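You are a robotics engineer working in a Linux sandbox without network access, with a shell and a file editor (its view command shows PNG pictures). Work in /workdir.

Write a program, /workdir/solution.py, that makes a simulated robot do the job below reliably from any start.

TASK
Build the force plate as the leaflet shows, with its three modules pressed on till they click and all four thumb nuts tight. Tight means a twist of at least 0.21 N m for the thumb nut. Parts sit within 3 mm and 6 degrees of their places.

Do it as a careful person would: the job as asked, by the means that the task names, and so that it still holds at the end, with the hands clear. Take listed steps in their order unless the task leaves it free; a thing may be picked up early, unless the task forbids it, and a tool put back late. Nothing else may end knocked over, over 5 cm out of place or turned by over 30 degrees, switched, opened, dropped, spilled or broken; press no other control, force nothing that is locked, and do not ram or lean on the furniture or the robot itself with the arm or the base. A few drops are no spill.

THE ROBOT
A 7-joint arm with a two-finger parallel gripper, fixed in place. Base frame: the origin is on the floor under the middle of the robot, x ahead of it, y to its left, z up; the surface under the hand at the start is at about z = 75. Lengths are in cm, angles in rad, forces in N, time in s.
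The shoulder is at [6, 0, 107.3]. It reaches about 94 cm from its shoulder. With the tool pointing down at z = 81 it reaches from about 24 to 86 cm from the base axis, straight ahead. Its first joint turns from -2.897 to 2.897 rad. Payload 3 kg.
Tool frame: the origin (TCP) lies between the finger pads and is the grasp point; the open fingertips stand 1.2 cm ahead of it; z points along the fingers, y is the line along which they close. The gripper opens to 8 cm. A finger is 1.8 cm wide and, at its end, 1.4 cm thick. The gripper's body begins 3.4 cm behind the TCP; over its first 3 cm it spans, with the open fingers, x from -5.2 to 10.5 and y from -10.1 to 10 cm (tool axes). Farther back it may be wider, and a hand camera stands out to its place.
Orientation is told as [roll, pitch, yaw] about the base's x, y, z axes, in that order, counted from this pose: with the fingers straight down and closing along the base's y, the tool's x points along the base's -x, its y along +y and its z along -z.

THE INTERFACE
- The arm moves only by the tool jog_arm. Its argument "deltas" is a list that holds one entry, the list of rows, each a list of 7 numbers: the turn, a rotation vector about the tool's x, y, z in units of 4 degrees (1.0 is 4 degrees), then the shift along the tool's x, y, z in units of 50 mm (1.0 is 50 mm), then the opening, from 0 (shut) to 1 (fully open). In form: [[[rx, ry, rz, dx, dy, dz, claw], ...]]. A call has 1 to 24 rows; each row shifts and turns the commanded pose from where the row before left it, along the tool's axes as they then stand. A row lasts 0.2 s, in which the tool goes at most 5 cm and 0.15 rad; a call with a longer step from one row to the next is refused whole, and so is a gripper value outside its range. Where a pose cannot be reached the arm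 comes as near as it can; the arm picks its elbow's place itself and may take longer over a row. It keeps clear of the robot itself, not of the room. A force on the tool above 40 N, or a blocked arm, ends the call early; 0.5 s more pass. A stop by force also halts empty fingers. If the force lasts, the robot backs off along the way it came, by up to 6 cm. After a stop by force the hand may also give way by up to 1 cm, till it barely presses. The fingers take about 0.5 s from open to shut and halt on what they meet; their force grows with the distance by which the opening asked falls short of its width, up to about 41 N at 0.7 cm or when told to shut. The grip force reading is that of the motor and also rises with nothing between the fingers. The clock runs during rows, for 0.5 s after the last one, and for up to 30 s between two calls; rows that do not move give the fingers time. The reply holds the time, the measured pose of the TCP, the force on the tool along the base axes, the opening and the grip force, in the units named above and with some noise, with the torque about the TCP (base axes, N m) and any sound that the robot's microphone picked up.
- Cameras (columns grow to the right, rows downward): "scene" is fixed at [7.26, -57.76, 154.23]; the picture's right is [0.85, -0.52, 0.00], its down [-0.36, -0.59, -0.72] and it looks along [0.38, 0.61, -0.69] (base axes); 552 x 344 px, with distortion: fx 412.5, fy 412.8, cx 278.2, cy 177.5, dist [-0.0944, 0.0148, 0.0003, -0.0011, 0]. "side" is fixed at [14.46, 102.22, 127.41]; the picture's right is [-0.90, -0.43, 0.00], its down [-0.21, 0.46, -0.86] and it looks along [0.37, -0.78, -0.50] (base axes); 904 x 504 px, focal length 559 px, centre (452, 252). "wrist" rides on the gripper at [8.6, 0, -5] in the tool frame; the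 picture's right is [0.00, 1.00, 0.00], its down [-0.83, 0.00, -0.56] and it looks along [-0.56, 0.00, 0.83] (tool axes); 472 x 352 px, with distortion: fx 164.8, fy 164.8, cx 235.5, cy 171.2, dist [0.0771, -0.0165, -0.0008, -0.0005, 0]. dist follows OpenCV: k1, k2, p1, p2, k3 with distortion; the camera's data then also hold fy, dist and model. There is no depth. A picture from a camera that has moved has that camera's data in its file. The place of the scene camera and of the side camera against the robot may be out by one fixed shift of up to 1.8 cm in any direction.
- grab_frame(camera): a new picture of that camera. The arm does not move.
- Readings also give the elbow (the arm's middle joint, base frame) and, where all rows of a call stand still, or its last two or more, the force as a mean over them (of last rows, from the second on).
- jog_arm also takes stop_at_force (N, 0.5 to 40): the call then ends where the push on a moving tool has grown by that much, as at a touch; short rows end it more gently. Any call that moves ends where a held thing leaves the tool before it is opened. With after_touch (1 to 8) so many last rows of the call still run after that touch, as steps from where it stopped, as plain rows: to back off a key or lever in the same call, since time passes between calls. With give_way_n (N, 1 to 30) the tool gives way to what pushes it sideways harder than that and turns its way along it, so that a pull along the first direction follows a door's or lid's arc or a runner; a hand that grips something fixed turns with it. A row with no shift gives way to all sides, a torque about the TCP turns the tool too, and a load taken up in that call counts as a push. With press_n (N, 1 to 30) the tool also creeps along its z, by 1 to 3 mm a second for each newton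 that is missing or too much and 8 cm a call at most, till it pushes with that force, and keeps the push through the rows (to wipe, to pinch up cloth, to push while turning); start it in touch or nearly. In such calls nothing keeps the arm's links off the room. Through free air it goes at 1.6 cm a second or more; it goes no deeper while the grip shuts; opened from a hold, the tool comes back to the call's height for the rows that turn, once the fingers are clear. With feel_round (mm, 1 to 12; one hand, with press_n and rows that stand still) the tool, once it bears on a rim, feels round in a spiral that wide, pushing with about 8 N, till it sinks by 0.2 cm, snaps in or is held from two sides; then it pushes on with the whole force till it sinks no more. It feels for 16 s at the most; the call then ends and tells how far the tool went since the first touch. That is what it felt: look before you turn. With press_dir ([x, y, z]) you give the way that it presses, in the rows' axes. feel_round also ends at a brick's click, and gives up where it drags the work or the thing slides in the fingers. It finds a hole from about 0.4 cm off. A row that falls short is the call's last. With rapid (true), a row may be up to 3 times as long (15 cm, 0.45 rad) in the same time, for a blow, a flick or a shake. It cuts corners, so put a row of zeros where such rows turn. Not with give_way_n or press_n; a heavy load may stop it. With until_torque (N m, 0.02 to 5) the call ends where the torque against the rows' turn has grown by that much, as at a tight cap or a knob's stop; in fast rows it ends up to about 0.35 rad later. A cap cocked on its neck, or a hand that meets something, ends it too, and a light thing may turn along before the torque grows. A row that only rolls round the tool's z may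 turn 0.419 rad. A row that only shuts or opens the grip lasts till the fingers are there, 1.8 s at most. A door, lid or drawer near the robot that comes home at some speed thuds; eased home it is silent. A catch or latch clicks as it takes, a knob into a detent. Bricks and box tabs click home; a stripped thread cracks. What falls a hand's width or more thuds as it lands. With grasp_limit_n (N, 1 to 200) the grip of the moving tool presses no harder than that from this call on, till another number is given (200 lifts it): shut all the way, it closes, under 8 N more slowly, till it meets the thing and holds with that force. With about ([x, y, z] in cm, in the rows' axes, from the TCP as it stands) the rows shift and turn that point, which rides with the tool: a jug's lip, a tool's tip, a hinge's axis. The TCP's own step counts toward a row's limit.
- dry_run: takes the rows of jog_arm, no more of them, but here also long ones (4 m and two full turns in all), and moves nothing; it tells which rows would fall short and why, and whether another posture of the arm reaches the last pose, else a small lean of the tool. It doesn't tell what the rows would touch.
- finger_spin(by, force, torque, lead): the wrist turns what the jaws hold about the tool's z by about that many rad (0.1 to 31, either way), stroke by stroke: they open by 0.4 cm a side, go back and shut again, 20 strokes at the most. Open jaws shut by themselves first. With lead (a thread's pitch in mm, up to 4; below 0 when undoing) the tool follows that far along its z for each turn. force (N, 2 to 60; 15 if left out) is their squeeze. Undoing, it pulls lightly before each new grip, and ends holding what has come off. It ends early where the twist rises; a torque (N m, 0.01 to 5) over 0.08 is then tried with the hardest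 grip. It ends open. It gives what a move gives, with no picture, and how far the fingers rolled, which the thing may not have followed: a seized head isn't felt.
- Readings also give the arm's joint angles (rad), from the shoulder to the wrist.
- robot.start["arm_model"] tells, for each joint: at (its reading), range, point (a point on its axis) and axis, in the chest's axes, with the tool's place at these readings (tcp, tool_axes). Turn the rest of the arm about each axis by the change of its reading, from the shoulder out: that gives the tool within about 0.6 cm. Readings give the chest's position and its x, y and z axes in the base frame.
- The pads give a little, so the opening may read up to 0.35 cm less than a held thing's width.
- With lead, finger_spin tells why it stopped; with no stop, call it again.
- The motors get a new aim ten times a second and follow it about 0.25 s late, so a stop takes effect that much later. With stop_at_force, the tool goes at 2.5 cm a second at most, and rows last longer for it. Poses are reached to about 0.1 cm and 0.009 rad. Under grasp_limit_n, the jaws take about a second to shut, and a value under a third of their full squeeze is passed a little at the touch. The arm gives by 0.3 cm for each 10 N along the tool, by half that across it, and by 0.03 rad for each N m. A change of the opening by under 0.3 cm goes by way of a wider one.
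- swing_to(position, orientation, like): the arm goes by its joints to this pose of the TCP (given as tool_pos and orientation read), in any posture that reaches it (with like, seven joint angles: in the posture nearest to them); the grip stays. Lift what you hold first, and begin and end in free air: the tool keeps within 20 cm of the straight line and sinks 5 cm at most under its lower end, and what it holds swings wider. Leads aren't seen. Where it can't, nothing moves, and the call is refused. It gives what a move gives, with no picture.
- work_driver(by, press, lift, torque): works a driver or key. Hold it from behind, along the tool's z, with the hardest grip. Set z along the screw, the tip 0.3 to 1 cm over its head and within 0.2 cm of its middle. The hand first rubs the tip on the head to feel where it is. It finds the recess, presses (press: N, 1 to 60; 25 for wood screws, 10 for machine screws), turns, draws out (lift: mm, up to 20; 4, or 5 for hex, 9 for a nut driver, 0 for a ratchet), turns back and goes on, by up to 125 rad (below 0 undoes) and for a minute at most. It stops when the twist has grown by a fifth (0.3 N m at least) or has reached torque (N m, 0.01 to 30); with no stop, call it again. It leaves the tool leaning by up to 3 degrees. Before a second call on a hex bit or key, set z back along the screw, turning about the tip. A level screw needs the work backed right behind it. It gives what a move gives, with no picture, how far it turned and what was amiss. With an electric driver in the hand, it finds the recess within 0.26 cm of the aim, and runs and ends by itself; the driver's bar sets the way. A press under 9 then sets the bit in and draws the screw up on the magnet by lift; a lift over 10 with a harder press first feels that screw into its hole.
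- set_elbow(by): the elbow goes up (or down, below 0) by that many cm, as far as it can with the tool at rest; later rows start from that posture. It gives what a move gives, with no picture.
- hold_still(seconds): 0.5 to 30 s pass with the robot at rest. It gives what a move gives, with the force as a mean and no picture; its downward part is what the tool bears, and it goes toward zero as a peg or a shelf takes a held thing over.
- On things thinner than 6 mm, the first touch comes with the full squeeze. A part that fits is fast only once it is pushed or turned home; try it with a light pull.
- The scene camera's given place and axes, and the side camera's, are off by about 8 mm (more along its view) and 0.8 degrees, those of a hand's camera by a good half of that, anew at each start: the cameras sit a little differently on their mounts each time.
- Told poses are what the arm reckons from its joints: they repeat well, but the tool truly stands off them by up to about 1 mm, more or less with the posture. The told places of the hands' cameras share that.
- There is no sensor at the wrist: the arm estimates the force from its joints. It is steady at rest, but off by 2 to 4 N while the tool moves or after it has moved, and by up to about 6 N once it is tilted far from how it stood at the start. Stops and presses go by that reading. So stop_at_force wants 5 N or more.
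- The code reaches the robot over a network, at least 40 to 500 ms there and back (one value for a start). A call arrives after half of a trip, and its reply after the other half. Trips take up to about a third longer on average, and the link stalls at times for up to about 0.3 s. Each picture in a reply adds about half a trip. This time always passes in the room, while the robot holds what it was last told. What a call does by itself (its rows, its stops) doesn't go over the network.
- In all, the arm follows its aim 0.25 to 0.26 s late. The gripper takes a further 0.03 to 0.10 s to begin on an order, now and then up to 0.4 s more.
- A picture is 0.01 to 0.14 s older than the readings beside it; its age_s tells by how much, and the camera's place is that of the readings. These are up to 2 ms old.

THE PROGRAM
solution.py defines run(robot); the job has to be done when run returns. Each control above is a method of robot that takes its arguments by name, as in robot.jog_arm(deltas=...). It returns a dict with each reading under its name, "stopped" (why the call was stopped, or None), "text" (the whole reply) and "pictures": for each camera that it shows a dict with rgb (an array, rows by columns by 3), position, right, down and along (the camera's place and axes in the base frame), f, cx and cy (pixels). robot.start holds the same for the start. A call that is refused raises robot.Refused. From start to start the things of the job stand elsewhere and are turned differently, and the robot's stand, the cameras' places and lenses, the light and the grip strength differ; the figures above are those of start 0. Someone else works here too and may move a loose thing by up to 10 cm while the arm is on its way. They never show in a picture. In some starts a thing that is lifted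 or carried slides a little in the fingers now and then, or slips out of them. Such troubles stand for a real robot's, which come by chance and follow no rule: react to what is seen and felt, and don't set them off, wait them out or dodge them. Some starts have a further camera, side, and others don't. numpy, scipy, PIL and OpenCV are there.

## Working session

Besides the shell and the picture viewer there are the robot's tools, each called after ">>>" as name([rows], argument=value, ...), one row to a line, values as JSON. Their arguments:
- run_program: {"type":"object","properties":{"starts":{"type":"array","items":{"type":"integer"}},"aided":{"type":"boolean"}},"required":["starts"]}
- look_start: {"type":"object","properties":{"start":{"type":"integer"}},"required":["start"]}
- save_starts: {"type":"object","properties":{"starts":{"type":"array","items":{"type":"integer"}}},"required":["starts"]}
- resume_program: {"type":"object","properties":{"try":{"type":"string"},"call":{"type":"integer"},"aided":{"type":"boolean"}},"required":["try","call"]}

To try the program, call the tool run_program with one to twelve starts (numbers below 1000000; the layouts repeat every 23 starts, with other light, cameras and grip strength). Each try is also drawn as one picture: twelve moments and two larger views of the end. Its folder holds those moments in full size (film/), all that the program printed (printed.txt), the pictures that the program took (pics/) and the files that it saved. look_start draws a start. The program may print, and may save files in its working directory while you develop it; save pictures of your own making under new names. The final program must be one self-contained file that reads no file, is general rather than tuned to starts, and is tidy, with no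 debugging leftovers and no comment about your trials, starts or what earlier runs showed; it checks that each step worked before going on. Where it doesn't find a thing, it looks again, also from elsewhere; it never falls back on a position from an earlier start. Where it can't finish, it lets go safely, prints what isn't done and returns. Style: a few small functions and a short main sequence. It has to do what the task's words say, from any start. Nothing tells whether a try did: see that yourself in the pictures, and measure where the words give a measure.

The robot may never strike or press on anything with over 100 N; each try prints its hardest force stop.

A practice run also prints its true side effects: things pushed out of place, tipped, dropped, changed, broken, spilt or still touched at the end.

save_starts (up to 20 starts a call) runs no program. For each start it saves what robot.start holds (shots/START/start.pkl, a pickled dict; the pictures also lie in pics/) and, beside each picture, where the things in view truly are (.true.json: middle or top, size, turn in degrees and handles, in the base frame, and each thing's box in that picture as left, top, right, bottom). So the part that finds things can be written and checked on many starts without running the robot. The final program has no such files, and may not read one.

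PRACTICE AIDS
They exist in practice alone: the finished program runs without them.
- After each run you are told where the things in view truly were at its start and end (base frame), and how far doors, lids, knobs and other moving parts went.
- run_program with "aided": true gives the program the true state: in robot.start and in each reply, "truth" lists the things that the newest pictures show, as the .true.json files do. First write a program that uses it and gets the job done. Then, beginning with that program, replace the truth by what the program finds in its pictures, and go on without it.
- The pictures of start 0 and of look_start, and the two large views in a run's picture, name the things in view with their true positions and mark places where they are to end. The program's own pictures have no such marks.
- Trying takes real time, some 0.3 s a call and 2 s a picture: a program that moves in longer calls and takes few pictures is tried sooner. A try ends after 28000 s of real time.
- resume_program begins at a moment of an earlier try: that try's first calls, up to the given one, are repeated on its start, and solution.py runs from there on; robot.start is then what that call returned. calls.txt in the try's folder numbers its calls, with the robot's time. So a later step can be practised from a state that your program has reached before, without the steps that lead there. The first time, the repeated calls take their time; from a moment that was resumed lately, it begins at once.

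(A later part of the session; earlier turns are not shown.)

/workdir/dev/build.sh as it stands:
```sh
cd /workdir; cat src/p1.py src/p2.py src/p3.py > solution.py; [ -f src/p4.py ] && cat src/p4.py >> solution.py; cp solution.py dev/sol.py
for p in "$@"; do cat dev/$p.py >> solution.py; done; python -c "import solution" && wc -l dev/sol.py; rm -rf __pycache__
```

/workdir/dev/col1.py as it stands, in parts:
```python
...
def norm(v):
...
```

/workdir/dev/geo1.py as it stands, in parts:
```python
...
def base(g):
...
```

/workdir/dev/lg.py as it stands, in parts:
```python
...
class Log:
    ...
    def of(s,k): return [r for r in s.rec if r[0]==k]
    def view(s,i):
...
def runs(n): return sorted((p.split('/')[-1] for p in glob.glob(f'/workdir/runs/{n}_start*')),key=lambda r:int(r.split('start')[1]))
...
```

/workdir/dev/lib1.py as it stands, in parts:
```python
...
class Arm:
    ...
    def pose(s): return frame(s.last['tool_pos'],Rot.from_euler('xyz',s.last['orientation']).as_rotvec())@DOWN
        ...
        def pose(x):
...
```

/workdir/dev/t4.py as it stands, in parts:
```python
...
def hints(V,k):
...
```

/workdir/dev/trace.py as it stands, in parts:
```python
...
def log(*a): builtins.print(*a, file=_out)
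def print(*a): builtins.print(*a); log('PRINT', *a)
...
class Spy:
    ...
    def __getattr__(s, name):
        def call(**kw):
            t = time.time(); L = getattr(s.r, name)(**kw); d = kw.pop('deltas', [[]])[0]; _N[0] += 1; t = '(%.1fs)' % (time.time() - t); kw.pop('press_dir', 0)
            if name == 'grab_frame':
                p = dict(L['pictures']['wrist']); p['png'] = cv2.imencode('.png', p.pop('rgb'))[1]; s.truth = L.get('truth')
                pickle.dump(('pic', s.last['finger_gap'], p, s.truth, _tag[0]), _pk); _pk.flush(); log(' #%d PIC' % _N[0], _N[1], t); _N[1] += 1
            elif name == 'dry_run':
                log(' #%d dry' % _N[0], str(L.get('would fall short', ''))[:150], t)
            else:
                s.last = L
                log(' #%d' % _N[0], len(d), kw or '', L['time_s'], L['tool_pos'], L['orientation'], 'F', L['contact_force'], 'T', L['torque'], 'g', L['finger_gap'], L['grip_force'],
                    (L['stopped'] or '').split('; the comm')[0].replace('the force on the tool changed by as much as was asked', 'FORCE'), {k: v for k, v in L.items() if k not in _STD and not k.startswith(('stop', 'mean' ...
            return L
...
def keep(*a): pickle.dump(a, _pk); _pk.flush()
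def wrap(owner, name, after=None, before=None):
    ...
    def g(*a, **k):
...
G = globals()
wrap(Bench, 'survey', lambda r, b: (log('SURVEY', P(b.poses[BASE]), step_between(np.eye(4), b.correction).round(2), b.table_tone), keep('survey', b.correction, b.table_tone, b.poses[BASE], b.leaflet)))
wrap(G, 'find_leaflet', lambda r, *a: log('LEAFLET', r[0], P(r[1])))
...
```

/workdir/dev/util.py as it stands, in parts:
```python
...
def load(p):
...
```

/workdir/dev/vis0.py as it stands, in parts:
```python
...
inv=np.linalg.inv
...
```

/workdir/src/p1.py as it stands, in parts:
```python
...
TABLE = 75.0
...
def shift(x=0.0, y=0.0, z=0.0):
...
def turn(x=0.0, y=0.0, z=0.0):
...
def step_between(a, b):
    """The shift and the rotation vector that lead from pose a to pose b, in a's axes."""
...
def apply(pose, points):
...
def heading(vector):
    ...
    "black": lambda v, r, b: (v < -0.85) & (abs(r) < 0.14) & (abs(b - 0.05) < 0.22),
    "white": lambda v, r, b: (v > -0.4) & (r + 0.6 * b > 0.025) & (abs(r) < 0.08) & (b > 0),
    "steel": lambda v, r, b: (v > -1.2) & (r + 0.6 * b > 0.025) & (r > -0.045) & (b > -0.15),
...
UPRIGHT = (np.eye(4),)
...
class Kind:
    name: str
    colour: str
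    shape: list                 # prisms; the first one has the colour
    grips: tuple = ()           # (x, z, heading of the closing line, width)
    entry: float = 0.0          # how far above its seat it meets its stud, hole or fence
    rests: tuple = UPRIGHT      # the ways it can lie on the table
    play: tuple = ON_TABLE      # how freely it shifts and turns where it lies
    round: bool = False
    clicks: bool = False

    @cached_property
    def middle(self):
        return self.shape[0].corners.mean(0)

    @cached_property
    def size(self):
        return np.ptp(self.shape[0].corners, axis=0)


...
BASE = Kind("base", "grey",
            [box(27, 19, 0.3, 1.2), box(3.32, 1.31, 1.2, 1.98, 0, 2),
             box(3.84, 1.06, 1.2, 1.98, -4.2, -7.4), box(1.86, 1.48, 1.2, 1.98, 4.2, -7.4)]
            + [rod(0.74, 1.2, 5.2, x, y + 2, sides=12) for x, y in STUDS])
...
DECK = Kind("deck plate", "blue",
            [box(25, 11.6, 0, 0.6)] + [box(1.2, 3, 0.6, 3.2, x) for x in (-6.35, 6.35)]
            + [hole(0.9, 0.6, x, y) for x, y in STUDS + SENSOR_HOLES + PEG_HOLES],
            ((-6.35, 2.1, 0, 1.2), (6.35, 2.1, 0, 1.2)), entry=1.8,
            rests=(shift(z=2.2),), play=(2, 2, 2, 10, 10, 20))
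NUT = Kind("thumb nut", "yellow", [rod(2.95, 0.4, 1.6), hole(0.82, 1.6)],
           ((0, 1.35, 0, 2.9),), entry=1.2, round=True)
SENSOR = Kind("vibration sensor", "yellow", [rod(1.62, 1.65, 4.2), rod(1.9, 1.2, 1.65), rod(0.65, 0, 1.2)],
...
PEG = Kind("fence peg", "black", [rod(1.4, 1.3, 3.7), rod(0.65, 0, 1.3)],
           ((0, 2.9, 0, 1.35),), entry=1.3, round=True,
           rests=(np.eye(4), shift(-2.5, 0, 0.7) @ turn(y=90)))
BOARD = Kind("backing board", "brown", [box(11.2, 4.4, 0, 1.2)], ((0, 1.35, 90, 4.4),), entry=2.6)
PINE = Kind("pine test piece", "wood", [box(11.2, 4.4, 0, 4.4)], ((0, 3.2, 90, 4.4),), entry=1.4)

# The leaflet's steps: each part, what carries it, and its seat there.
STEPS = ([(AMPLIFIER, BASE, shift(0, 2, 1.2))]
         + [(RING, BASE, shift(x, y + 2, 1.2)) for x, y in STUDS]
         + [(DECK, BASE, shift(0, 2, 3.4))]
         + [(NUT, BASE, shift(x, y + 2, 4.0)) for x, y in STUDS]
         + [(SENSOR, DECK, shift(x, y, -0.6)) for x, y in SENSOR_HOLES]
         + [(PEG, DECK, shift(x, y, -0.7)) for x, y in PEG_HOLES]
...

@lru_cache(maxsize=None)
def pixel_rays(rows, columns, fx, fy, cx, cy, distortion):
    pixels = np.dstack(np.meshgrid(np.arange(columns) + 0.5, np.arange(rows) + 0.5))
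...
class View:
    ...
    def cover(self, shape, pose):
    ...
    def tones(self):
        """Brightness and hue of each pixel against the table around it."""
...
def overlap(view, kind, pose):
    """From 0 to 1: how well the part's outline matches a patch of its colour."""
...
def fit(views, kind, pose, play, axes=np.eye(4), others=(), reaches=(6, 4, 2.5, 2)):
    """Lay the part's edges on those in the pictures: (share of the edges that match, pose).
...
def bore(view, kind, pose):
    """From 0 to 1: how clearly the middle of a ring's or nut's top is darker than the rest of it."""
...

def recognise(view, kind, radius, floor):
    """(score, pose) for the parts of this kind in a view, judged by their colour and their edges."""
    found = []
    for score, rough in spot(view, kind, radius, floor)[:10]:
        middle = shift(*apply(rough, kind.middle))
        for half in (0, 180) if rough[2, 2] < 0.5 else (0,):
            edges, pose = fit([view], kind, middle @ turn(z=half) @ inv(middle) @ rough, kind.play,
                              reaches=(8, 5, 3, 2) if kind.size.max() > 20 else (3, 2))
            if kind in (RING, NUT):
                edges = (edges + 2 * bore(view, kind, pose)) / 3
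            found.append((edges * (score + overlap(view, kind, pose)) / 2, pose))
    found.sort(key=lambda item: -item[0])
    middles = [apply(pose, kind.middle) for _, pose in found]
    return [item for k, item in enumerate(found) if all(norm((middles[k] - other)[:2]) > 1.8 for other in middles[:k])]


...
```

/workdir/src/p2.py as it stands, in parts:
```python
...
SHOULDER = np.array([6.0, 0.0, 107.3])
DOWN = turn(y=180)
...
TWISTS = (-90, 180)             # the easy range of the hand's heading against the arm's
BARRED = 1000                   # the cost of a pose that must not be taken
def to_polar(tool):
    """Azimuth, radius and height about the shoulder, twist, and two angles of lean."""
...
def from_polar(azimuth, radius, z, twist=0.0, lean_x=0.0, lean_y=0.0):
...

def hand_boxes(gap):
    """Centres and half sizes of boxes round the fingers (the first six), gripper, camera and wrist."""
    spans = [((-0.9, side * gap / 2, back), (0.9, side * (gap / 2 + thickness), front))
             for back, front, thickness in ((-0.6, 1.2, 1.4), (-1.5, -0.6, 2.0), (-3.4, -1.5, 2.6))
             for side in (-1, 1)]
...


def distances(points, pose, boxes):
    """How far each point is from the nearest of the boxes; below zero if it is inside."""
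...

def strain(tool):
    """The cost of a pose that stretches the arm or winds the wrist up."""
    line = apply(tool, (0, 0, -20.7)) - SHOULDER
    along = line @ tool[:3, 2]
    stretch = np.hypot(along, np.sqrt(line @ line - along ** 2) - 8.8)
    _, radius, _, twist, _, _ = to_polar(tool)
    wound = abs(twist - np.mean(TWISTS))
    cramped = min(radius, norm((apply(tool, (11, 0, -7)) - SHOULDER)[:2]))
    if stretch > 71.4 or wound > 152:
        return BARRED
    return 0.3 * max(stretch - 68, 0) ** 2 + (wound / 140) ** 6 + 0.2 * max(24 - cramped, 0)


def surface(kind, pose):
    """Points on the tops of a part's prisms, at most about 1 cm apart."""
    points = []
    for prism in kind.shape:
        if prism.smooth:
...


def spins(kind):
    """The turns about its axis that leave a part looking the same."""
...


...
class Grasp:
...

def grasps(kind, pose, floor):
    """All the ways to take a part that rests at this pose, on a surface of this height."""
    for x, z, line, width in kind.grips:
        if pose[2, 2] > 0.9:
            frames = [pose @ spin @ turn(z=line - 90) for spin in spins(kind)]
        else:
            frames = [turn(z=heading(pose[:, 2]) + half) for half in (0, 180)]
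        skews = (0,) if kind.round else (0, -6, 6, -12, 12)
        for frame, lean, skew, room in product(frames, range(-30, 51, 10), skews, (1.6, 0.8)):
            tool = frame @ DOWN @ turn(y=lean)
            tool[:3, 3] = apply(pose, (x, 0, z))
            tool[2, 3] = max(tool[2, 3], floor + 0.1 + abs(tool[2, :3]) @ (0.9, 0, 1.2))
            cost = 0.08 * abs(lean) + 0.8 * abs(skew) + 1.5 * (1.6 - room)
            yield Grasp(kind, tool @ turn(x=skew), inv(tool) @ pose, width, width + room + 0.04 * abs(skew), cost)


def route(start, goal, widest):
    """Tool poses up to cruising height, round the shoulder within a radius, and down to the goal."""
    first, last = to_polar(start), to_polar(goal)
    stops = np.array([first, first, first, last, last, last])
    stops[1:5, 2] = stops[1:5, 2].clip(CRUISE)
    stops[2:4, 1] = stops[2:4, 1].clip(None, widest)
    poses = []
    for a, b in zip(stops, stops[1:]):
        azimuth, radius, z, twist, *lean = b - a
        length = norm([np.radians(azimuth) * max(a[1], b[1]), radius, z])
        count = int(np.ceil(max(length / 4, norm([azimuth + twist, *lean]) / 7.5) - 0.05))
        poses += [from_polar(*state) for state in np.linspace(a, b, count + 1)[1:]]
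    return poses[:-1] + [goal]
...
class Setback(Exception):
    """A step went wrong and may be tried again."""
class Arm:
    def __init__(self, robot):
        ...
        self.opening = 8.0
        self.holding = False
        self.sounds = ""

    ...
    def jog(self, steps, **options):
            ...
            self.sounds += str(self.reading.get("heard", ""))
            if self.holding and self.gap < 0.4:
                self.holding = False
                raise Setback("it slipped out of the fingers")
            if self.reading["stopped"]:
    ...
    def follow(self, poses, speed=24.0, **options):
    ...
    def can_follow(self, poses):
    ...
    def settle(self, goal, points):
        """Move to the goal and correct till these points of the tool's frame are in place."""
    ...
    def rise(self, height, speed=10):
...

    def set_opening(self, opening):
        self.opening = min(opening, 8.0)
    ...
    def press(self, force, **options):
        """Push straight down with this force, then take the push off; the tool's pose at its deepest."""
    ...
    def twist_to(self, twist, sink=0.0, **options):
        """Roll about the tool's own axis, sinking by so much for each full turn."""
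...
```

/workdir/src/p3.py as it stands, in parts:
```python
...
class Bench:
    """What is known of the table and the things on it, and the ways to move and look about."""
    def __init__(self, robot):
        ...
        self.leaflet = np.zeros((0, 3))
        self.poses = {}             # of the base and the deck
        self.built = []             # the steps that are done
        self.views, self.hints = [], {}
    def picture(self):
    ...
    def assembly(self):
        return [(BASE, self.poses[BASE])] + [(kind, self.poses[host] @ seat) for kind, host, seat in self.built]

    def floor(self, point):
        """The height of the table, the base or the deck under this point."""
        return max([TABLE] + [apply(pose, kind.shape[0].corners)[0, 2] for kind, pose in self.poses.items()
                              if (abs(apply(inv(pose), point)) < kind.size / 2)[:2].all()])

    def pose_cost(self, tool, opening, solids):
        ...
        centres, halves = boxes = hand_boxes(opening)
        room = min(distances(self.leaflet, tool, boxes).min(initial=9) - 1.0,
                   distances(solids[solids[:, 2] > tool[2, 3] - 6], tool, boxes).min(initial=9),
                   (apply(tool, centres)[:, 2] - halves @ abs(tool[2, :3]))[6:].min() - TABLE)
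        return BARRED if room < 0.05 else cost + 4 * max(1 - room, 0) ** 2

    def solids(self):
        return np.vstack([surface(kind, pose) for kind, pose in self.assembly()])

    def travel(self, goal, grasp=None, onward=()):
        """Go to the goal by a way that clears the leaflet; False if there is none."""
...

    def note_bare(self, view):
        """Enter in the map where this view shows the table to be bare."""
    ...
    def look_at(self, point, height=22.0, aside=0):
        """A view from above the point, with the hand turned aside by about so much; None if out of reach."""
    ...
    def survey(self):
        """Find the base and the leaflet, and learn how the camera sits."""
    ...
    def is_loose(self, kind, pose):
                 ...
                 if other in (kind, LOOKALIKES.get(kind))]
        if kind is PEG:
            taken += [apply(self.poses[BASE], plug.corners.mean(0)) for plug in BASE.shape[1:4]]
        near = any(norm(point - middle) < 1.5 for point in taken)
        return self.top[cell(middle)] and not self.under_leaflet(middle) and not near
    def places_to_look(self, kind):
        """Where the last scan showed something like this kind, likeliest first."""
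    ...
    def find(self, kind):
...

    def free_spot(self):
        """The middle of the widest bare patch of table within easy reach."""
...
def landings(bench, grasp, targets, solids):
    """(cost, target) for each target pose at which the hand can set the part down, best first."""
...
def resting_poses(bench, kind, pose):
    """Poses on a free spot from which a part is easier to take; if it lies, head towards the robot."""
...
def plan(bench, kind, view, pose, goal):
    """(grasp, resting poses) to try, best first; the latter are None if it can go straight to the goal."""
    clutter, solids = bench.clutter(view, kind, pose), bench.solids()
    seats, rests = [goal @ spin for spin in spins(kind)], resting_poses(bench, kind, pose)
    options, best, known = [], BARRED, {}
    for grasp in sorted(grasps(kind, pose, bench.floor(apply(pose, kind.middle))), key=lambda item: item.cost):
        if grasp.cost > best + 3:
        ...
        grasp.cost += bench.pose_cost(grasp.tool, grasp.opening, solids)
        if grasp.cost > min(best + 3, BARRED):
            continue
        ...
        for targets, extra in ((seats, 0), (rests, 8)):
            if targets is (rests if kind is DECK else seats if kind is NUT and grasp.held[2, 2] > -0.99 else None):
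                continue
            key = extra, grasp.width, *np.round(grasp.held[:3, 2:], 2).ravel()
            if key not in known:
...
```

View /tmp/a.png

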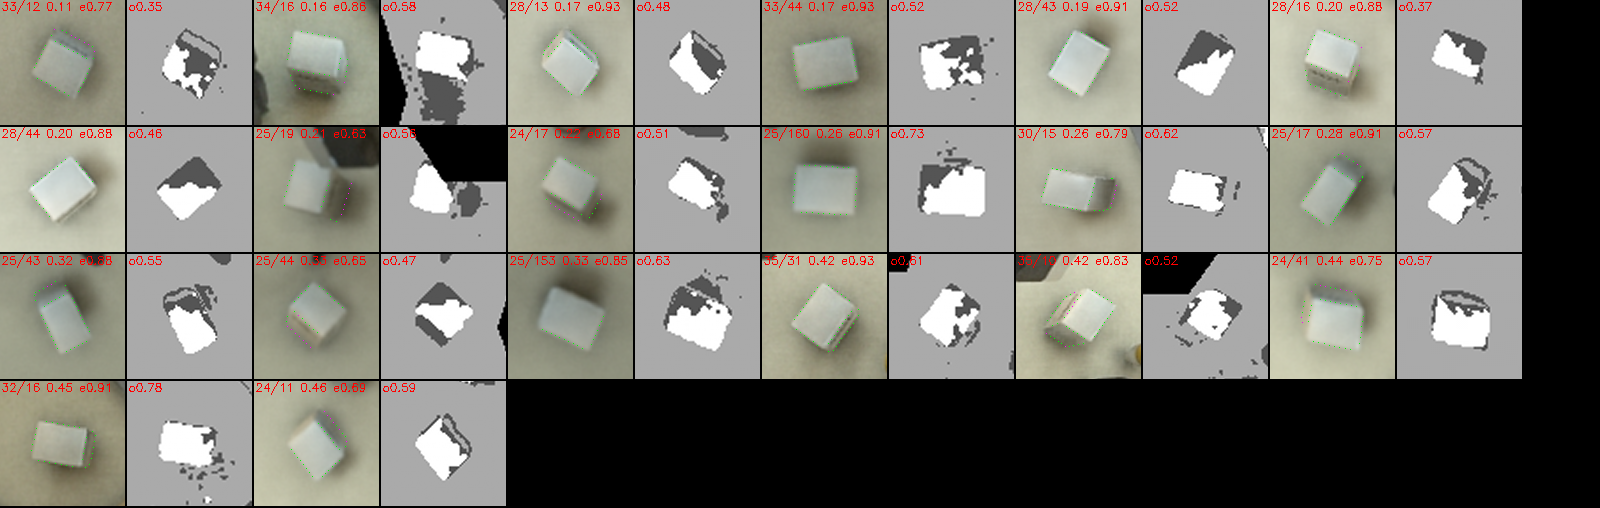

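```bash
cd /workdir && python - <<'E'
p=open('src/p1.py').read()
p=p.replace('''(v > -0.4) & (r + 0.6 * b > 0.025) & (abs(r) < 0.08) & (b > 0),''','''(v > -0.3) & (b + 0.6 * r > 0.042) & (abs(r) < 0.12) & (b > 0),''')
p=p.replace('''def recognise(view, kind, radius, floor):''','''def drilled(view, kind, pose):
    """Whether there are dark holes within the outline, as in the wooden rack."""
    inside = cv2.erode(np.uint8(view.cover(kind.shape, pose) & view.open), np.ones((13, 13)))
    dark = cv2.morphologyEx(view.tones[0], cv2.MORPH_BLACKHAT, np.ones((13, 13))) > 0.7
    return (dark & inside).sum() > 0.005 * inside.sum()


def recognise(view, kind, radius, floor):''')
p=p.replace('''                edges = (edges + 2 * bore(view, kind, pose)) / 3
''','''                edges = (edges + 2 * bore(view, kind, pose)) / 3
            if kind is PINE and drilled(view, kind, pose):
                edges /= 4
''')
p=p.replace('''((0, 3.2, 90, 4.4),), entry=1.4)''','''((0, 3.2, 90, 4.4), (0, 4.5, 90, 4.4)), entry=1.4)''')
p=p.replace('''    grips: tuple = ()           # (x, z, heading of the closing line, width)''','''    grips: tuple = ()           # (x, z, heading of the closing line, width), the best first''')
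open('src/p1.py','w').write(p)

p=open('src/p2.py').read()
a=p.index('def strain(tool):');b=p.index('def surface(')
p=p[:a]+'''def strain(tool):
    """The cost of a pose that stretches or folds the arm, or winds the wrist up."""
    line = apply(tool, (0, 0, -20.7)) - SHOULDER
    along = line @ tool[:3, 2]
    wrist = along, np.sqrt(line @ line - along ** 2) - 8.8
    stretch, wound = norm(wrist), abs(to_polar(tool)[3] - np.mean(TWISTS))
    if not 21 < stretch < 71.6 or wound > 162:
        return BARRED
    bend = heading(wrist) - 12 - np.degrees(np.arccos((stretch ** 2 + 39.3 ** 2 - 32.7 ** 2) / (78.6 * stretch)))
    return (0.3 * max(stretch - 68, 0) ** 2 + 0.1 * max(28 - stretch, 0) ** 2
            + 0.005 * max(5 - bend, 0) ** 2 + (wound / 140) ** 6 + BARRED * (bend < -28))


'''+p[b:]
a=p.index('def grasps(');b=p.index('def route(')
p=p[:a]+'''def grasps(kind, pose, floor):
    """The ways to take a part that rests at this pose on a surface of this height, plainest first.

    A lean about the closing line stays in the grip. A skew across it, or a place to one side
    of the part, is taken up by the part as the fingers shut.
    """
    sides = (0, -1, 1) if kind.rests is UPRIGHT else (0,)
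    styles = product(range(len(kind.grips)), range(-30, 51, 10), range(-24, 25, 4), (1.6, 0.8), sides)
    for cost, grip, lean, skew, room, side in sorted(
            (0.3 * grip + 0.08 * abs(lean) + 0.8 * abs(skew) + 1.5 * (1.6 - room) + 6 * abs(side),
             grip, lean, skew, room, side) for grip, lean, skew, room, side in styles):
        x, z, line, width = kind.grips[grip]
        opening = width + room + 0.04 * abs(skew)
        if pose[2, 2] > 0.9:
            frames = [pose @ spin @ turn(z=line - 90) for spin in spins(kind)]
        else:
            frames = [turn(z=heading(pose[:, 2]) + half) for half in (0, 180)]
        for frame in frames:
            tool = frame @ DOWN @ turn(y=lean)
            tool[:3, 3] = apply(pose, (x, 0, z))
            aslant = tool @ shift(y=side * (8 - opening) / 2) @ turn(x=skew)
            span = 8.0 if side else opening
            lift = shift(z=max(floor + 0.1 + abs(aslant[2, :3]) @ (0.9, span / 2 + 1, 1.2) - aslant[2, 3], 0))
            if lift[2, 3] < 0.8:
                yield Grasp(kind, lift @ aslant, inv(lift @ tool) @ pose, width, span, cost)


'''+p[b:]
p=p.replace('''def spins(kind):''','''@lru_cache(maxsize=None)
def spins(kind):''').replace('''def hand_boxes(gap):''','''@lru_cache(maxsize=None)
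def hand_boxes(gap):''')
open('src/p2.py','w').write(p)

p=open('src/p3.py').read()
p=p.replace('''        room = min(distances(self.leaflet, tool, boxes).min(initial=9) - 1.0,''','''        room = min(distances(self.leaflet, tool, boxes).min(initial=9) / 2 - 0.15,''')
p=p.replace('''        return BARRED if room < 0.05 else cost + 4 * max(1 - room, 0) ** 2''','''        return BARRED if room < 0.05 else cost + 6 * max(1 - room, 0) ** 3''')
p=p.replace('''        if kind is PEG:
            taken += [apply(self.poses[BASE], plug.corners.mean(0)) for plug in BASE.shape[1:4]]
        near = any(norm(point - middle) < 1.5 for point in taken)''','''        if kind is PEG:
            taken += list(surface(BASE.shape[1:4], self.poses[BASE]))
        near = any(norm((point - middle) * (1, 1, 0.5)) < 1.5 for point in taken)''')
p=p.replace("np.vstack([surface(kind, pose) for","np.vstack([surface(kind.shape, pose) for")
p=p.replace('''    for grasp in sorted(grasps(kind, pose, bench.floor(apply(pose, kind.middle))), key=lambda item: item.cost):''','''    for grasp in grasps(kind, pose, bench.floor(apply(pose, kind.middle))):''')
p=p.replace("if grasp.cost > min(best + 3, BARRED):","if grasp.cost >= min(best + 3, BARRED):")
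open('src/p3.py','w').write(p)
p=open('src/p2.py').read()
p=p.replace('''def surface(kind, pose):
    """Points on the tops of a part's prisms, at most about 1 cm apart."""
    points = []
    for prism in kind.shape:''','''def surface(shape, pose):
    """Points on the tops of the prisms, at most about 1 cm apart."""
    points = []
    for prism in shape:''')
open('src/p2.py','w').write(p)
E
bash dev/build.sh; cd dev; cat > t12.py <<'E'
from lg import *
from multiprocessing import Pool
def bench(L):
    b=Bench.__new__(Bench);b.poses={BASE:L.base};b.built=[];b.leaflet=L.leaflet;return b
def one(run):
    L=Log(run);b=bench(L);todo=list(STEPS);out=[]
    for _,i,name,T,b.bare,b.top in L.of('plan'):
        while todo[0][0].name!=name: todo.pop(0)
        k,h,s=st=todo.pop(0);t=time.time();v=L.view(i);r=plan(b,k,v,T,b.poses[h]@s);t=time.time()-t
        if not r: out.append(f'{run} {name} NONE {t:.1f}')
        elif r[0][0].cost>4.5 or r[0][1]: g=r[0][0];out.append('%s/%d %s n%d c%.1f %s open %.1f held %s %s %.1fs'%(run[9:],i,name,len(r),g.cost,to_polar(g.tool).round(1).tolist(),g.opening,g.held[:3,3].round(1),'STAGE'*bool(r[0][1]),t))
        b.built.append(st)
        if k is DECK: b.poses[DECK]=L.base@s
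    return out
if __name__=='__main__': print('\n'.join(sum(Pool(2).map(one,runs('013')+['012_start6']),[])))
E
time OMP_NUM_THREADS=1 python t12.py; OMP_NUM_THREADS=1 python t9.py radio pine fence
```

```text
997 dev/sol.py
25/142 thumb nut n430 c3.8 [15.3, 85.7, 76.6, 163.7, -11.3, -38.4] open 4.5 held [-1.   0.   1.2] STAGE 3.9s
26/26 load ring n40 c24.8 [24.6, 86.4, 76.9, 206.5, 20.8, -34.4] open 8.0 held [-1.2 -0.   1.4]  3.0s
26/32 thumb nut n1358 c9.0 [20.0, 80.7, 76.8, 39.9, -6.1, -5.1] open 4.8 held [-0.  -0.   1.8]  10.0s
26/38 fence peg n22 c8.0 [38.6, 75.6, 77.9, -9.1, 4.0, -0.6] open 3.1 held [0.  0.  2.9]  4.3s
26/44 pine test piece n450 c5.1 [85.4, 48.9, 79.5, 65.4, 0.1, -0.0] open 5.2 held [-0.  -0.   4.5]  2.3s
27/32 thumb nut n976 c5.0 [18.0, 79.9, 76.5, 86.9, -0.2, -4.0] open 4.7 held [0.  0.  1.5]  6.0s
27/39 fence peg n20 c4.1 [60.7, 60.2, 80.4, 74.4, 9.6, -2.7] open 3.0 held [-2.7  0.   1.2] STAGE 0.7s
27/43 battery module n79 c4.5 [35.3, 78.0, 77.2, -26.8, 3.6, -1.8] open 7.0 held [-0.  -0.   2.2]  1.3s
28/25 load ring n192 c4.5 [8.8, 86.5, 76.6, 171.2, -6.1, -39.5] open 5.0 held [-1.  -0.   1.2]  1.6s
28/30 thumb nut n285 c4.5 [46.1, 82.7, 76.5, 180.2, 0.1, -20.0] open 4.5 held [-0.5 -0.   1.4] STAGE 7.1s
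28/40 pine test piece n56 c15.4 [54.2, 82.3, 79.5, 79.6, -1.5, -7.8] open 5.5 held [ 0.  -0.   4.5]  1.5s
30/30 thumb nut n477 c3.8 [19.6, 85.6, 76.6, 160.0, -13.7, -37.6] open 4.5 held [-1.   0.   1.2] STAGE 4.7s
30/48 radio module n116 c5.1 [39.8, 50.6, 77.0, -32.0, 3.4, -2.1] open 5.2 held [ 0. -0.  2.]  1.8s
33/40 fence peg n10 c4.0 [29.3, 58.5, 80.4, 56.9, -8.4, 5.5] open 3.0 held [2.7 0.  1.2] STAGE 0.4s
34/27 load ring n4080 c4.9 [0.4, 44.4, 76.5, 44.6, 0.0, -0.0] open 5.0 held [-0.   0.   1.5]  9.0s
35/26 deck plate n26 c18.6 [48.4, 84.2, 79.2, 96.1, 2.3, -15.4] open 3.6 held [-0.  -6.4  2.1]  0.3s
35/38 backing board n103 c5.5 [60.0, 81.8, 76.8, 177.9, -4.6, -19.8] open 6.2 held [-0.6  0.   1.6]  2.1s
39/45 thumb nut n1591 c5.7 [22.7, 28.6, 76.5, 112.5, -1.5, 3.7] open 4.7 held [0.  0.  1.5]  9.6s
39/85 battery module n246 c8.6 [4.5, 26.4, 77.2, -105.4, -19.3, 5.3] open 6.8 held [0.8 0.  2.1]  2.1s
40/33 thumb nut n372 c5.2 [21.4, 86.6, 76.6, 187.9, 5.5, -39.6] open 4.5 held [-1.   0.   1.2] STAGE 3.5s
40/35 vibration sensor n44 c3.6 [14.0, 63.3, 76.4, 27.2, -4.6, 8.9] open 3.2 held [-3.3  0.  -0.2] STAGE 1.0s
6/37 thumb nut n813 c2.0 [16.4, 82.8, 76.5, 13.7, 4.8, -19.4] open 4.5 held [ 0.5 -0.   1.4] STAGE 7.3s
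6/38 vibration sensor n28 c7.5 [12.5, 89.1, 78.3, 167.5, -10.8, -48.8] open 3.2 held [-2.5 -0.   2.1]  0.6s
6/39 vibration sensor n35 c0.8 [26.5, 77.4, 76.4, 10.4, 1.8, -9.8] open 3.2 held [ 3.3  0.  -0.2] STAGE 1.2s
fence peg 234 [0.09 0.52 0.54 0.61] false 540 [0.68, 0.63, 0.6, 0.59, 0.58, 0.58, 0.56, 0.54, 0.43, 0.39]
pine test piece 36 [0.35 0.67 0.77 0.85] false 163 [0.33, 0.31, 0.27, 0.19, 0.18, 0.17, 0.16, 0.16, 0.16, 0.16]
radio module 70 [0.19 0.26 0.45 0.76] false 248 [0.5, 0.33, 0.31, 0.28, 0.27, 0.26, 0.25, 0.24, 0.23, 0.22]
real	6m24.164s
user	11m42.842s
sys	0m0.481s
```

```bash
cd /workdir && python - <<'E'
p=open('src/p1.py').read()
p=p.replace('''    clicks: bool = False
''','''    clicks: bool = False
    thread: float = 0.0         # how far above its seat it rests till it is screwed down
''')
p=p.replace('''((0, 1.35, 0, 2.9),), entry=1.2, round=True)''','''((0, 1.35, 0, 2.9),), entry=0.45, round=True, thread=0.78)''')
p=p.replace('''# how far above its seat it meets its stud, hole or fence''','''# how far it sinks once it has met its stud, hole or fence''')
p=p.replace('''# The leaflet's steps: each''','''HOSTS = {BASE: np.eye(4), DECK: shift(0, 2, 3.4)}
THREAD_PITCH = 0.125
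TIGHT = 0.21                    # N m

# The leaflet's steps: each''')
p=p.replace('''[(DECK, BASE, shift(0, 2, 3.4))]''','''[(DECK, BASE, HOSTS[DECK])]''').replace('''[(NUT, BASE, shift(x, y + 2, 4.0)) for''','''[(NUT, DECK, shift(x, y, 0.6)) for''')
open('src/p1.py','w').write(p)

p=open('src/p2.py').read()
p=p.replace('''        self.holding = False
        self.sounds''','''        self.load = None            # the grasp of what is in the hand
        self.sounds''')
p=p.replace('''            if self.holding and self.gap < 0.4:
                self.holding = False
''','''            if self.load and self.gap < 0.4:
                self.load = None
''')
p=p.replace('''    def set_opening(self, opening):''','''    def lower(self, goal, force, speed=2.5):
        """Go down to the goal unless something is in the way; how far it stayed short."""
        self.follow([goal], speed, stop_at_force=force)
        return self.tool[2, 3] - goal[2, 3]

    def release(self):
        opening, self.load = self.gap + 0.9, None
        self.set_opening(opening)
        self.rise(5)

    def set_opening(self, opening):''')
open('src/p2.py','w').write(p)

p=open('src/p3.py').read()
p=p.replace('''        self.poses = {}             # of the base and the deck
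''','''        self.base = None
''')
p=p.replace('''        return [(BASE, self.poses[BASE])] + [(kind, self.poses[host] @ seat) for kind, host, seat in self.built]''',
'''        return [(BASE, self.base)] + [(kind, self.base @ HOSTS[host] @ seat) for kind, host, seat in self.built]''')
p=p.replace('''for kind, pose in self.poses.items()
                              if (abs''','''for kind, pose in self.assembly()
                              if kind in HOSTS and (abs''')
p=p.replace("self.poses[BASE]","self.base")
a=p.index('    def travel(');b=p.index('    def note_bare(')
p=p[:a]+'''    def travel(self, goal, onward=()):
        """Go to the goal by a way that clears the leaflet; False if there is none."""
        def room(tool):
            bodies = [(tool, hand_boxes(8))]
            if load := self.arm.load:
                bodies.append((tool @ load.held, ([load.kind.middle], [load.kind.size / 2])))
            return min(distances(self.leaflet, *body).min(initial=9) for body in bodies)

        needed = min(2.5, room(self.arm.tool) - 0.3, room(goal) - 0.3)
        farthest = max(to_polar(self.arm.tool)[1], to_polar(goal)[1])
        for widest in [farthest] + [radius for radius in (64, 54, 44) if radius < farthest]:
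            poses = route(self.arm.tool, goal, widest)
            if min(map(room, poses)) > needed and self.arm.can_follow(poses + list(onward)):
                if self.arm.follow(poses):
                    raise Setback("the arm was stopped on its way")
                return True
        return False

'''+p[b:]
p=p.replace('''    def free_spot(self):''','''    def locate(self, view, host, in_front=()):
        """The pose of the base or the deck in a close view. The base is loose and may have crept."""
        others = [item for item in self.assembly()[1:] if item[0] is not host] + list(in_front)
        support, pose = max((fit([view], host, self.base @ HOSTS[host], (1, 1, 0.05, 0.1, 0.1, 4),
                                 others=others, reaches=reaches) for reaches in ((5, 3, 2), (20, 12, 7, 4, 2))),
                            key=lambda item: item[0])
        if support < 0.45:
            raise Setback(f"the {host.name} is not where it was")
        base = pose @ inv(HOSTS[host])
        self.base = shift(*base[:2, 3], TABLE) @ turn(z=heading(base[:, 0]))
        return pose

    def free_spot(self):''')
p=p.replace('''            if targets is (rests if kind is DECK else seats if kind is NUT and grasp.held[2, 2] > -0.99 else None):
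                continue
''','')
p=p.replace('''    seats, rests = [goal @ spin for spin in spins(kind)], resting_poses(bench, kind, pose)
''','''    seats = [goal @ spin for spin in spins(kind)]
    rests = [] if kind is DECK else resting_poses(bench, kind, pose)
''')
open('src/p3.py','w').write(p)
E
cat > src/p4.py <<'E'


def take(bench, kind, goal):
    """Find a part and pick it up. If it has to be taken anew elsewhere, tell the poses to rest it in."""
    arm = bench.arm
    view, pose = bench.find(kind)
    bench.hints[kind].insert(0, apply(pose, kind.middle))
    for grasp, rests in plan(bench, kind, view, pose, goal)[:30]:
        arm.opening = grasp.opening
        if bench.travel(shift(z=4.5) @ grasp.tool, [grasp.tool]):
            break
    else:
        raise Setback("it is out of reach")
    close = bench.picture()
    fresh = fit([view, close], kind, pose, kind.play, reaches=(5, 3, 2))[1]
    if overlap(close, kind, fresh) < 0.5 and fit([close], kind, fresh, [0.03] * 6, reaches=(2,))[0] < 0.45:
        raise Setback("it is no longer where it was")
    grasp.tool = shift(*apply(fresh @ inv(pose), grasp.tool[:3, 3]) - grasp.tool[:3, 3]) @ grasp.tool
    short = arm.lower(grasp.tool, 10)
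    if short > 0.5:
        raise Setback("something is in the way of the fingers")
    arm.set_opening(0)
    if abs(arm.gap - grasp.width) > 0.35 + 0.02 * abs(grasp.skew):
        arm.release()
        raise Setback("the fingers did not get a good hold")
    grasp.held = shift(*-short * arm.tool[2, :3]) @ grasp.held
    arm.load = grasp
    arm.rise(5, speed=6)
    del bench.hints[kind][0]
    return rests


def in_hand(view, grasp):
    """The pose of the held part in the tool's frame. It may have slid or turned between the pads."""
    def fitted(held, play, reaches):
        return fit([view], kind, view.tool @ held, play, view.tool, reaches=reaches)

    kind = grasp.kind
    support, pose = fitted(grasp.held, (1, 1, 1, 5, 5, 3) if kind is DECK else (0.2, 0.03, 0.03, 0.5, 2, 0.5),
                           (8, 5, 3, 2) if kind is DECK else (4, 3, 2))
    slides = [shift(x, 0, z) @ turn(y=pitch) @ grasp.held
              for x, z, pitch in product((-0.4, 0, 0.4), (-0.3, 0.1, 0.5), (-10, 0, 10))]
    best, slid = max((fitted(held, (0.5, 0.03, 0.5, 0.5, 15, 0.5), (5, 3, 2)) for held in slides),
                     key=lambda item: item[0])
    if max(best, support) < 0.3:
        raise Setback("it does not sit well in the fingers")
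    return inv(view.tool) @ (slid if best > support + 0.1 else pose)


def carry(bench, targets, height):
    """Bring the held part to this height above the handiest of the targets, and tell which that is."""
    grasp = bench.arm.load
    for _, target in landings(bench, grasp, targets, bench.solids()):
        goal = target @ inv(grasp.held)
        if bench.travel(shift(z=height) @ goal, [goal]):
            return target
    raise Setback("its place is out of reach")


def set_down(bench, rests):
    arm, grasp = bench.arm, bench.arm.load
    target = carry(bench, rests, 3)
    arm.lower(target @ inv(in_hand(bench.picture(), grasp)), 7, speed=1.5)
    bench.hints[grasp.kind].insert(0, apply(target, grasp.kind.middle))
    arm.release()


def put_back(bench):
    arm = bench.arm
    if arm.load and bench.travel(shift(z=4.5) @ arm.load.tool):
        arm.lower(arm.load.tool, 8)
        arm.release()


def line_up(bench, host, seat):
    """Hold the part just above its seat, going by pictures of both; the tool's pose when it is home."""
    arm, grasp = bench.arm, bench.arm.load
    for height in (0.7, 0.35):
        view = bench.picture()
        grasp.held = in_hand(view, grasp)
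        goal = bench.locate(view, host, [(grasp.kind, view.tool @ grasp.held)]) @ seat @ inv(grasp.held)
        ends = [(side * grasp.kind.size[0] / 2, 0, 0) for side in (-1, 1)]
        arm.settle(shift(z=grasp.kind.entry + height) @ goal, apply(grasp.held, ends))
    return goal


def put_in(bench, kind, host, seat):
    """Set the held part on its seat and let go of it."""
    arm, frame = bench.arm, bench.base @ HOSTS[host]
    targets = [frame @ seat @ shift(z=kind.thread) @ spin for spin in spins(kind)]
    seat = inv(frame) @ carry(bench, targets, kind.entry + 2.5)
    for _ in range(3):
        goal = line_up(bench, host, seat)
        short = arm.lower(goal, 7, speed=1.5)
        if short > 0.15:
            short = arm.press(9)[2, 3] - goal[2, 3]
        if short > max(kind.entry - 0.4, 0.22):
            short = arm.press(10, feel_round=4)[2, 3] - goal[2, 3]
        if kind.clicks and short < kind.entry - 0.25:
            short = arm.press(20)[2, 3] - goal[2, 3]
        if short < 0.25:
            return arm.release()
        arm.rise(kind.entry + 1.5 - short)
    put_back(bench)
    raise Setback("it would not go in")


def standing_proud(bench, view, kind, host, seat):
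    """How far above its seat a part sits in this view; None if it is not there."""
    pose = bench.base @ HOSTS[host] @ seat
    pose = bench.locate(view, host, [(kind, pose)]) @ seat
    support, found = max((fit([view], kind, pose @ shift(z=z), (0.03, 0.03, 0.5, 0.7, 0.7, 1),
                              others=bench.assembly(), reaches=(4, 3, 2)) for z in (0, 0.4, 0.8)),
                         key=lambda item: item[0])
    x, y, z = step_between(pose, found)[:3]
    return z if support > 0.45 and np.hypot(x, y) < 0.3 else None


def is_in_place(bench, view, kind, host, seat):
    height = standing_proud(bench, view, kind, host, seat) if view else None
    return height is not None and height < kind.thread + 0.3 + 0.3 * kind.clicks


def mount(bench, kind, host, seat):
    """Get a part onto its seat, beginning anew whenever something goes wrong."""
    arm = bench.arm
    for _ in range(10):
        goal = bench.base @ HOSTS[host] @ seat
        try:
            if not arm.load and (rests := take(bench, kind, goal)):
                set_down(bench, rests)
                continue
            put_in(bench, kind, host, seat)
            if (is_in_place(bench, bench.picture(), kind, host, seat)
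                    or is_in_place(bench, bench.look_at(goal[:3, 3], aside=90), kind, host, seat)):
                return
            raise Setback("it is not seen in its place")
        except Setback as trouble:
            print(f"{kind.name}: {trouble}; trying again")
            bench.places_to_look(kind).insert(0, arm.tool[:3, 3])
    raise Setback(f"the {kind.name} could not be put in place")


def click(bench, kind, host, seat):
    """Press a module home with the shut fingers, unless it has clicked already."""
    arm, solids = bench.arm, bench.solids()
    top = bench.base @ HOSTS[host] @ seat @ shift(z=kind.size[2] + 1.2)
    tool = min((top @ spin @ DOWN for spin in spins(NUT)), key=lambda pose: bench.pose_cost(pose, 0, solids))
    for force in (22, 30):
        if "snap" not in arm.sounds:
            arm.set_opening(0)
            if bench.travel(shift(z=2) @ tool, [tool]):
                arm.lower(tool, 7)
                arm.press(force)
                arm.rise(5)
    if "snap" not in arm.sounds:
        raise Setback(f"the {kind.name} did not click")


def tighten(bench, kind, host, seat):
    """Screw a nut down, stroke by stroke, till it resists."""
    def over(twist, height=1.5):
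        return from_polar(azimuth, radius, z + height, twist)

    arm, solids = bench.arm, bench.solids()
    azimuth, radius, z = to_polar(bench.base @ HOSTS[host] @ seat)[:3]
    twists = np.arange(TWISTS[0], TWISTS[1] + 1, 15)
    free = twists[[bench.pose_cost(over(twist), 3.8, solids) < BARRED for twist in twists]]
    stroke = max(np.split(free, np.flatnonzero(np.diff(free) > 15) + 1), key=len)
    arm.opening = 3.8
    if len(stroke) < 3 or not bench.travel(over(stroke[-1], 4.5)) or arm.lower(over(stroke[-1]), 10) > 0.4:
        raise Setback("the hand cannot get round a thumb nut")
    turned = 0.0
    while turned < kind.thread / THREAD_PITCH + 2:
        arm.set_opening(0)
        stopped = arm.twist_to(stroke[0], THREAD_PITCH, until_torque=0.3)
        turned += max(stroke[-1] - to_polar(arm.tool)[3], 30) / 360
        torque = arm.reading["torque"][2]
        arm.set_opening(3.8)
        torque -= arm.reading["torque"][2]
        if stopped and abs(torque) > TIGHT + 0.04 and turned > kind.thread / THREAD_PITCH - 1.5:
            break
        arm.twist_to(stroke[-1])
        arm.follow([over(stroke[-1])], speed=6)
    arm.rise(4)
    height = standing_proud(bench, bench.picture(), kind, host, seat)
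    if height is None or height > 0.25:
        raise Setback("a thumb nut did not go down its thread")


def run(robot):
    bench = Bench(robot)
    try:
        bench.survey()
        for step in STEPS:
            bench.arm.sounds = ""
            mount(bench, *step)
            if step[0].clicks:
                click(bench, *step)
            if step[0].thread:
                tighten(bench, *step)
            bench.built.append(step)
        print("The force plate is built.")
    except (Setback, Missing, robot.Refused) as trouble:
        print(f"Stopped: {trouble}. Not done:", ", ".join(step[0].name for step in STEPS[len(bench.built):]))
        put_back(bench)
    bench.arm.rise(10)
E
python - <<'E'
p=open('/workdir/dev/trace.py').read()
p=p.replace("b.poses[BASE]","b.base")
p=p.replace("""'g', L['finger_gap'], L['grip_force'],""","""'g', L['finger_gap'], L['grip_force'], 'q', np.round(L['joint angles'], 1).tolist()[2:],""")
p+='''
def S(a, b): return step_between(a, b).round(2).tolist()
_fits = []
wrap(G, 'fit', lambda r, *a, **k: _fits.append(round(float(r[0]), 2)))
_clear = lambda *a, **k: _fits.clear()
wrap(G, 'in_hand', lambda r, v, g: (log('HELD', g.kind.name, 'sup', _fits[0], max(_fits), 'move', (r - g.held)[:3, 3].round(2).tolist(), S(inv(r), inv(g.held))[3:]), keep('held', _N[1] - 1, g.kind.name, g.held, r)), _clear)
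_b0 = [0]
wrap(Bench, 'locate', lambda r, b, v, h, *a: (log('HOST', h.name, _fits, S(_b0[0] @ HOSTS[h], r)), keep('host', _N[1] - 1, h.name, r, len(b.built))), lambda b, *a: (_clear(), _b0.__setitem__(0, b.base)))
wrap(G, 'standing_proud', lambda r, b, v, k, h, s: (log('PROUD', k.name, r and round(r, 2), _fits[2:]), keep('proud', _N[1] - 1, len(b.built), b.base)))
wrap(Arm, 'lower', lambda r, *a, **k: log('  short %.2f' % r))
for _n in ('mount', 'take', 'put_in', 'set_down', 'put_back', 'click', 'tighten'):
    wrap(G, _n, None, lambda b, *a, _n=_n: (log(_n.upper(), len(b.built), getattr(a[0], 'name', '') if a else '', 't', b.arm.reading['time_s'], 'real %.0f' % (time.time() - _T0), 'call', _N[0]),
         _n == 'mount' and keep('state', _N[0], len(b.built), b.base, {k.name: list(v) for k, v in b.hints.items()})))
_run = run
def run(robot):
    try: _run(Spy(robot))
    except Exception: print(traceback.format_exc()[-900:])
    log('END real %.0f' % (time.time() - _T0))
'''
open('/workdir/dev/trace.py','w').write(p)
E
cat > dev/short.py <<'E'

del STEPS[7:]
E
bash dev/build.sh trace short
```

```text
1228 dev/sol.py
```

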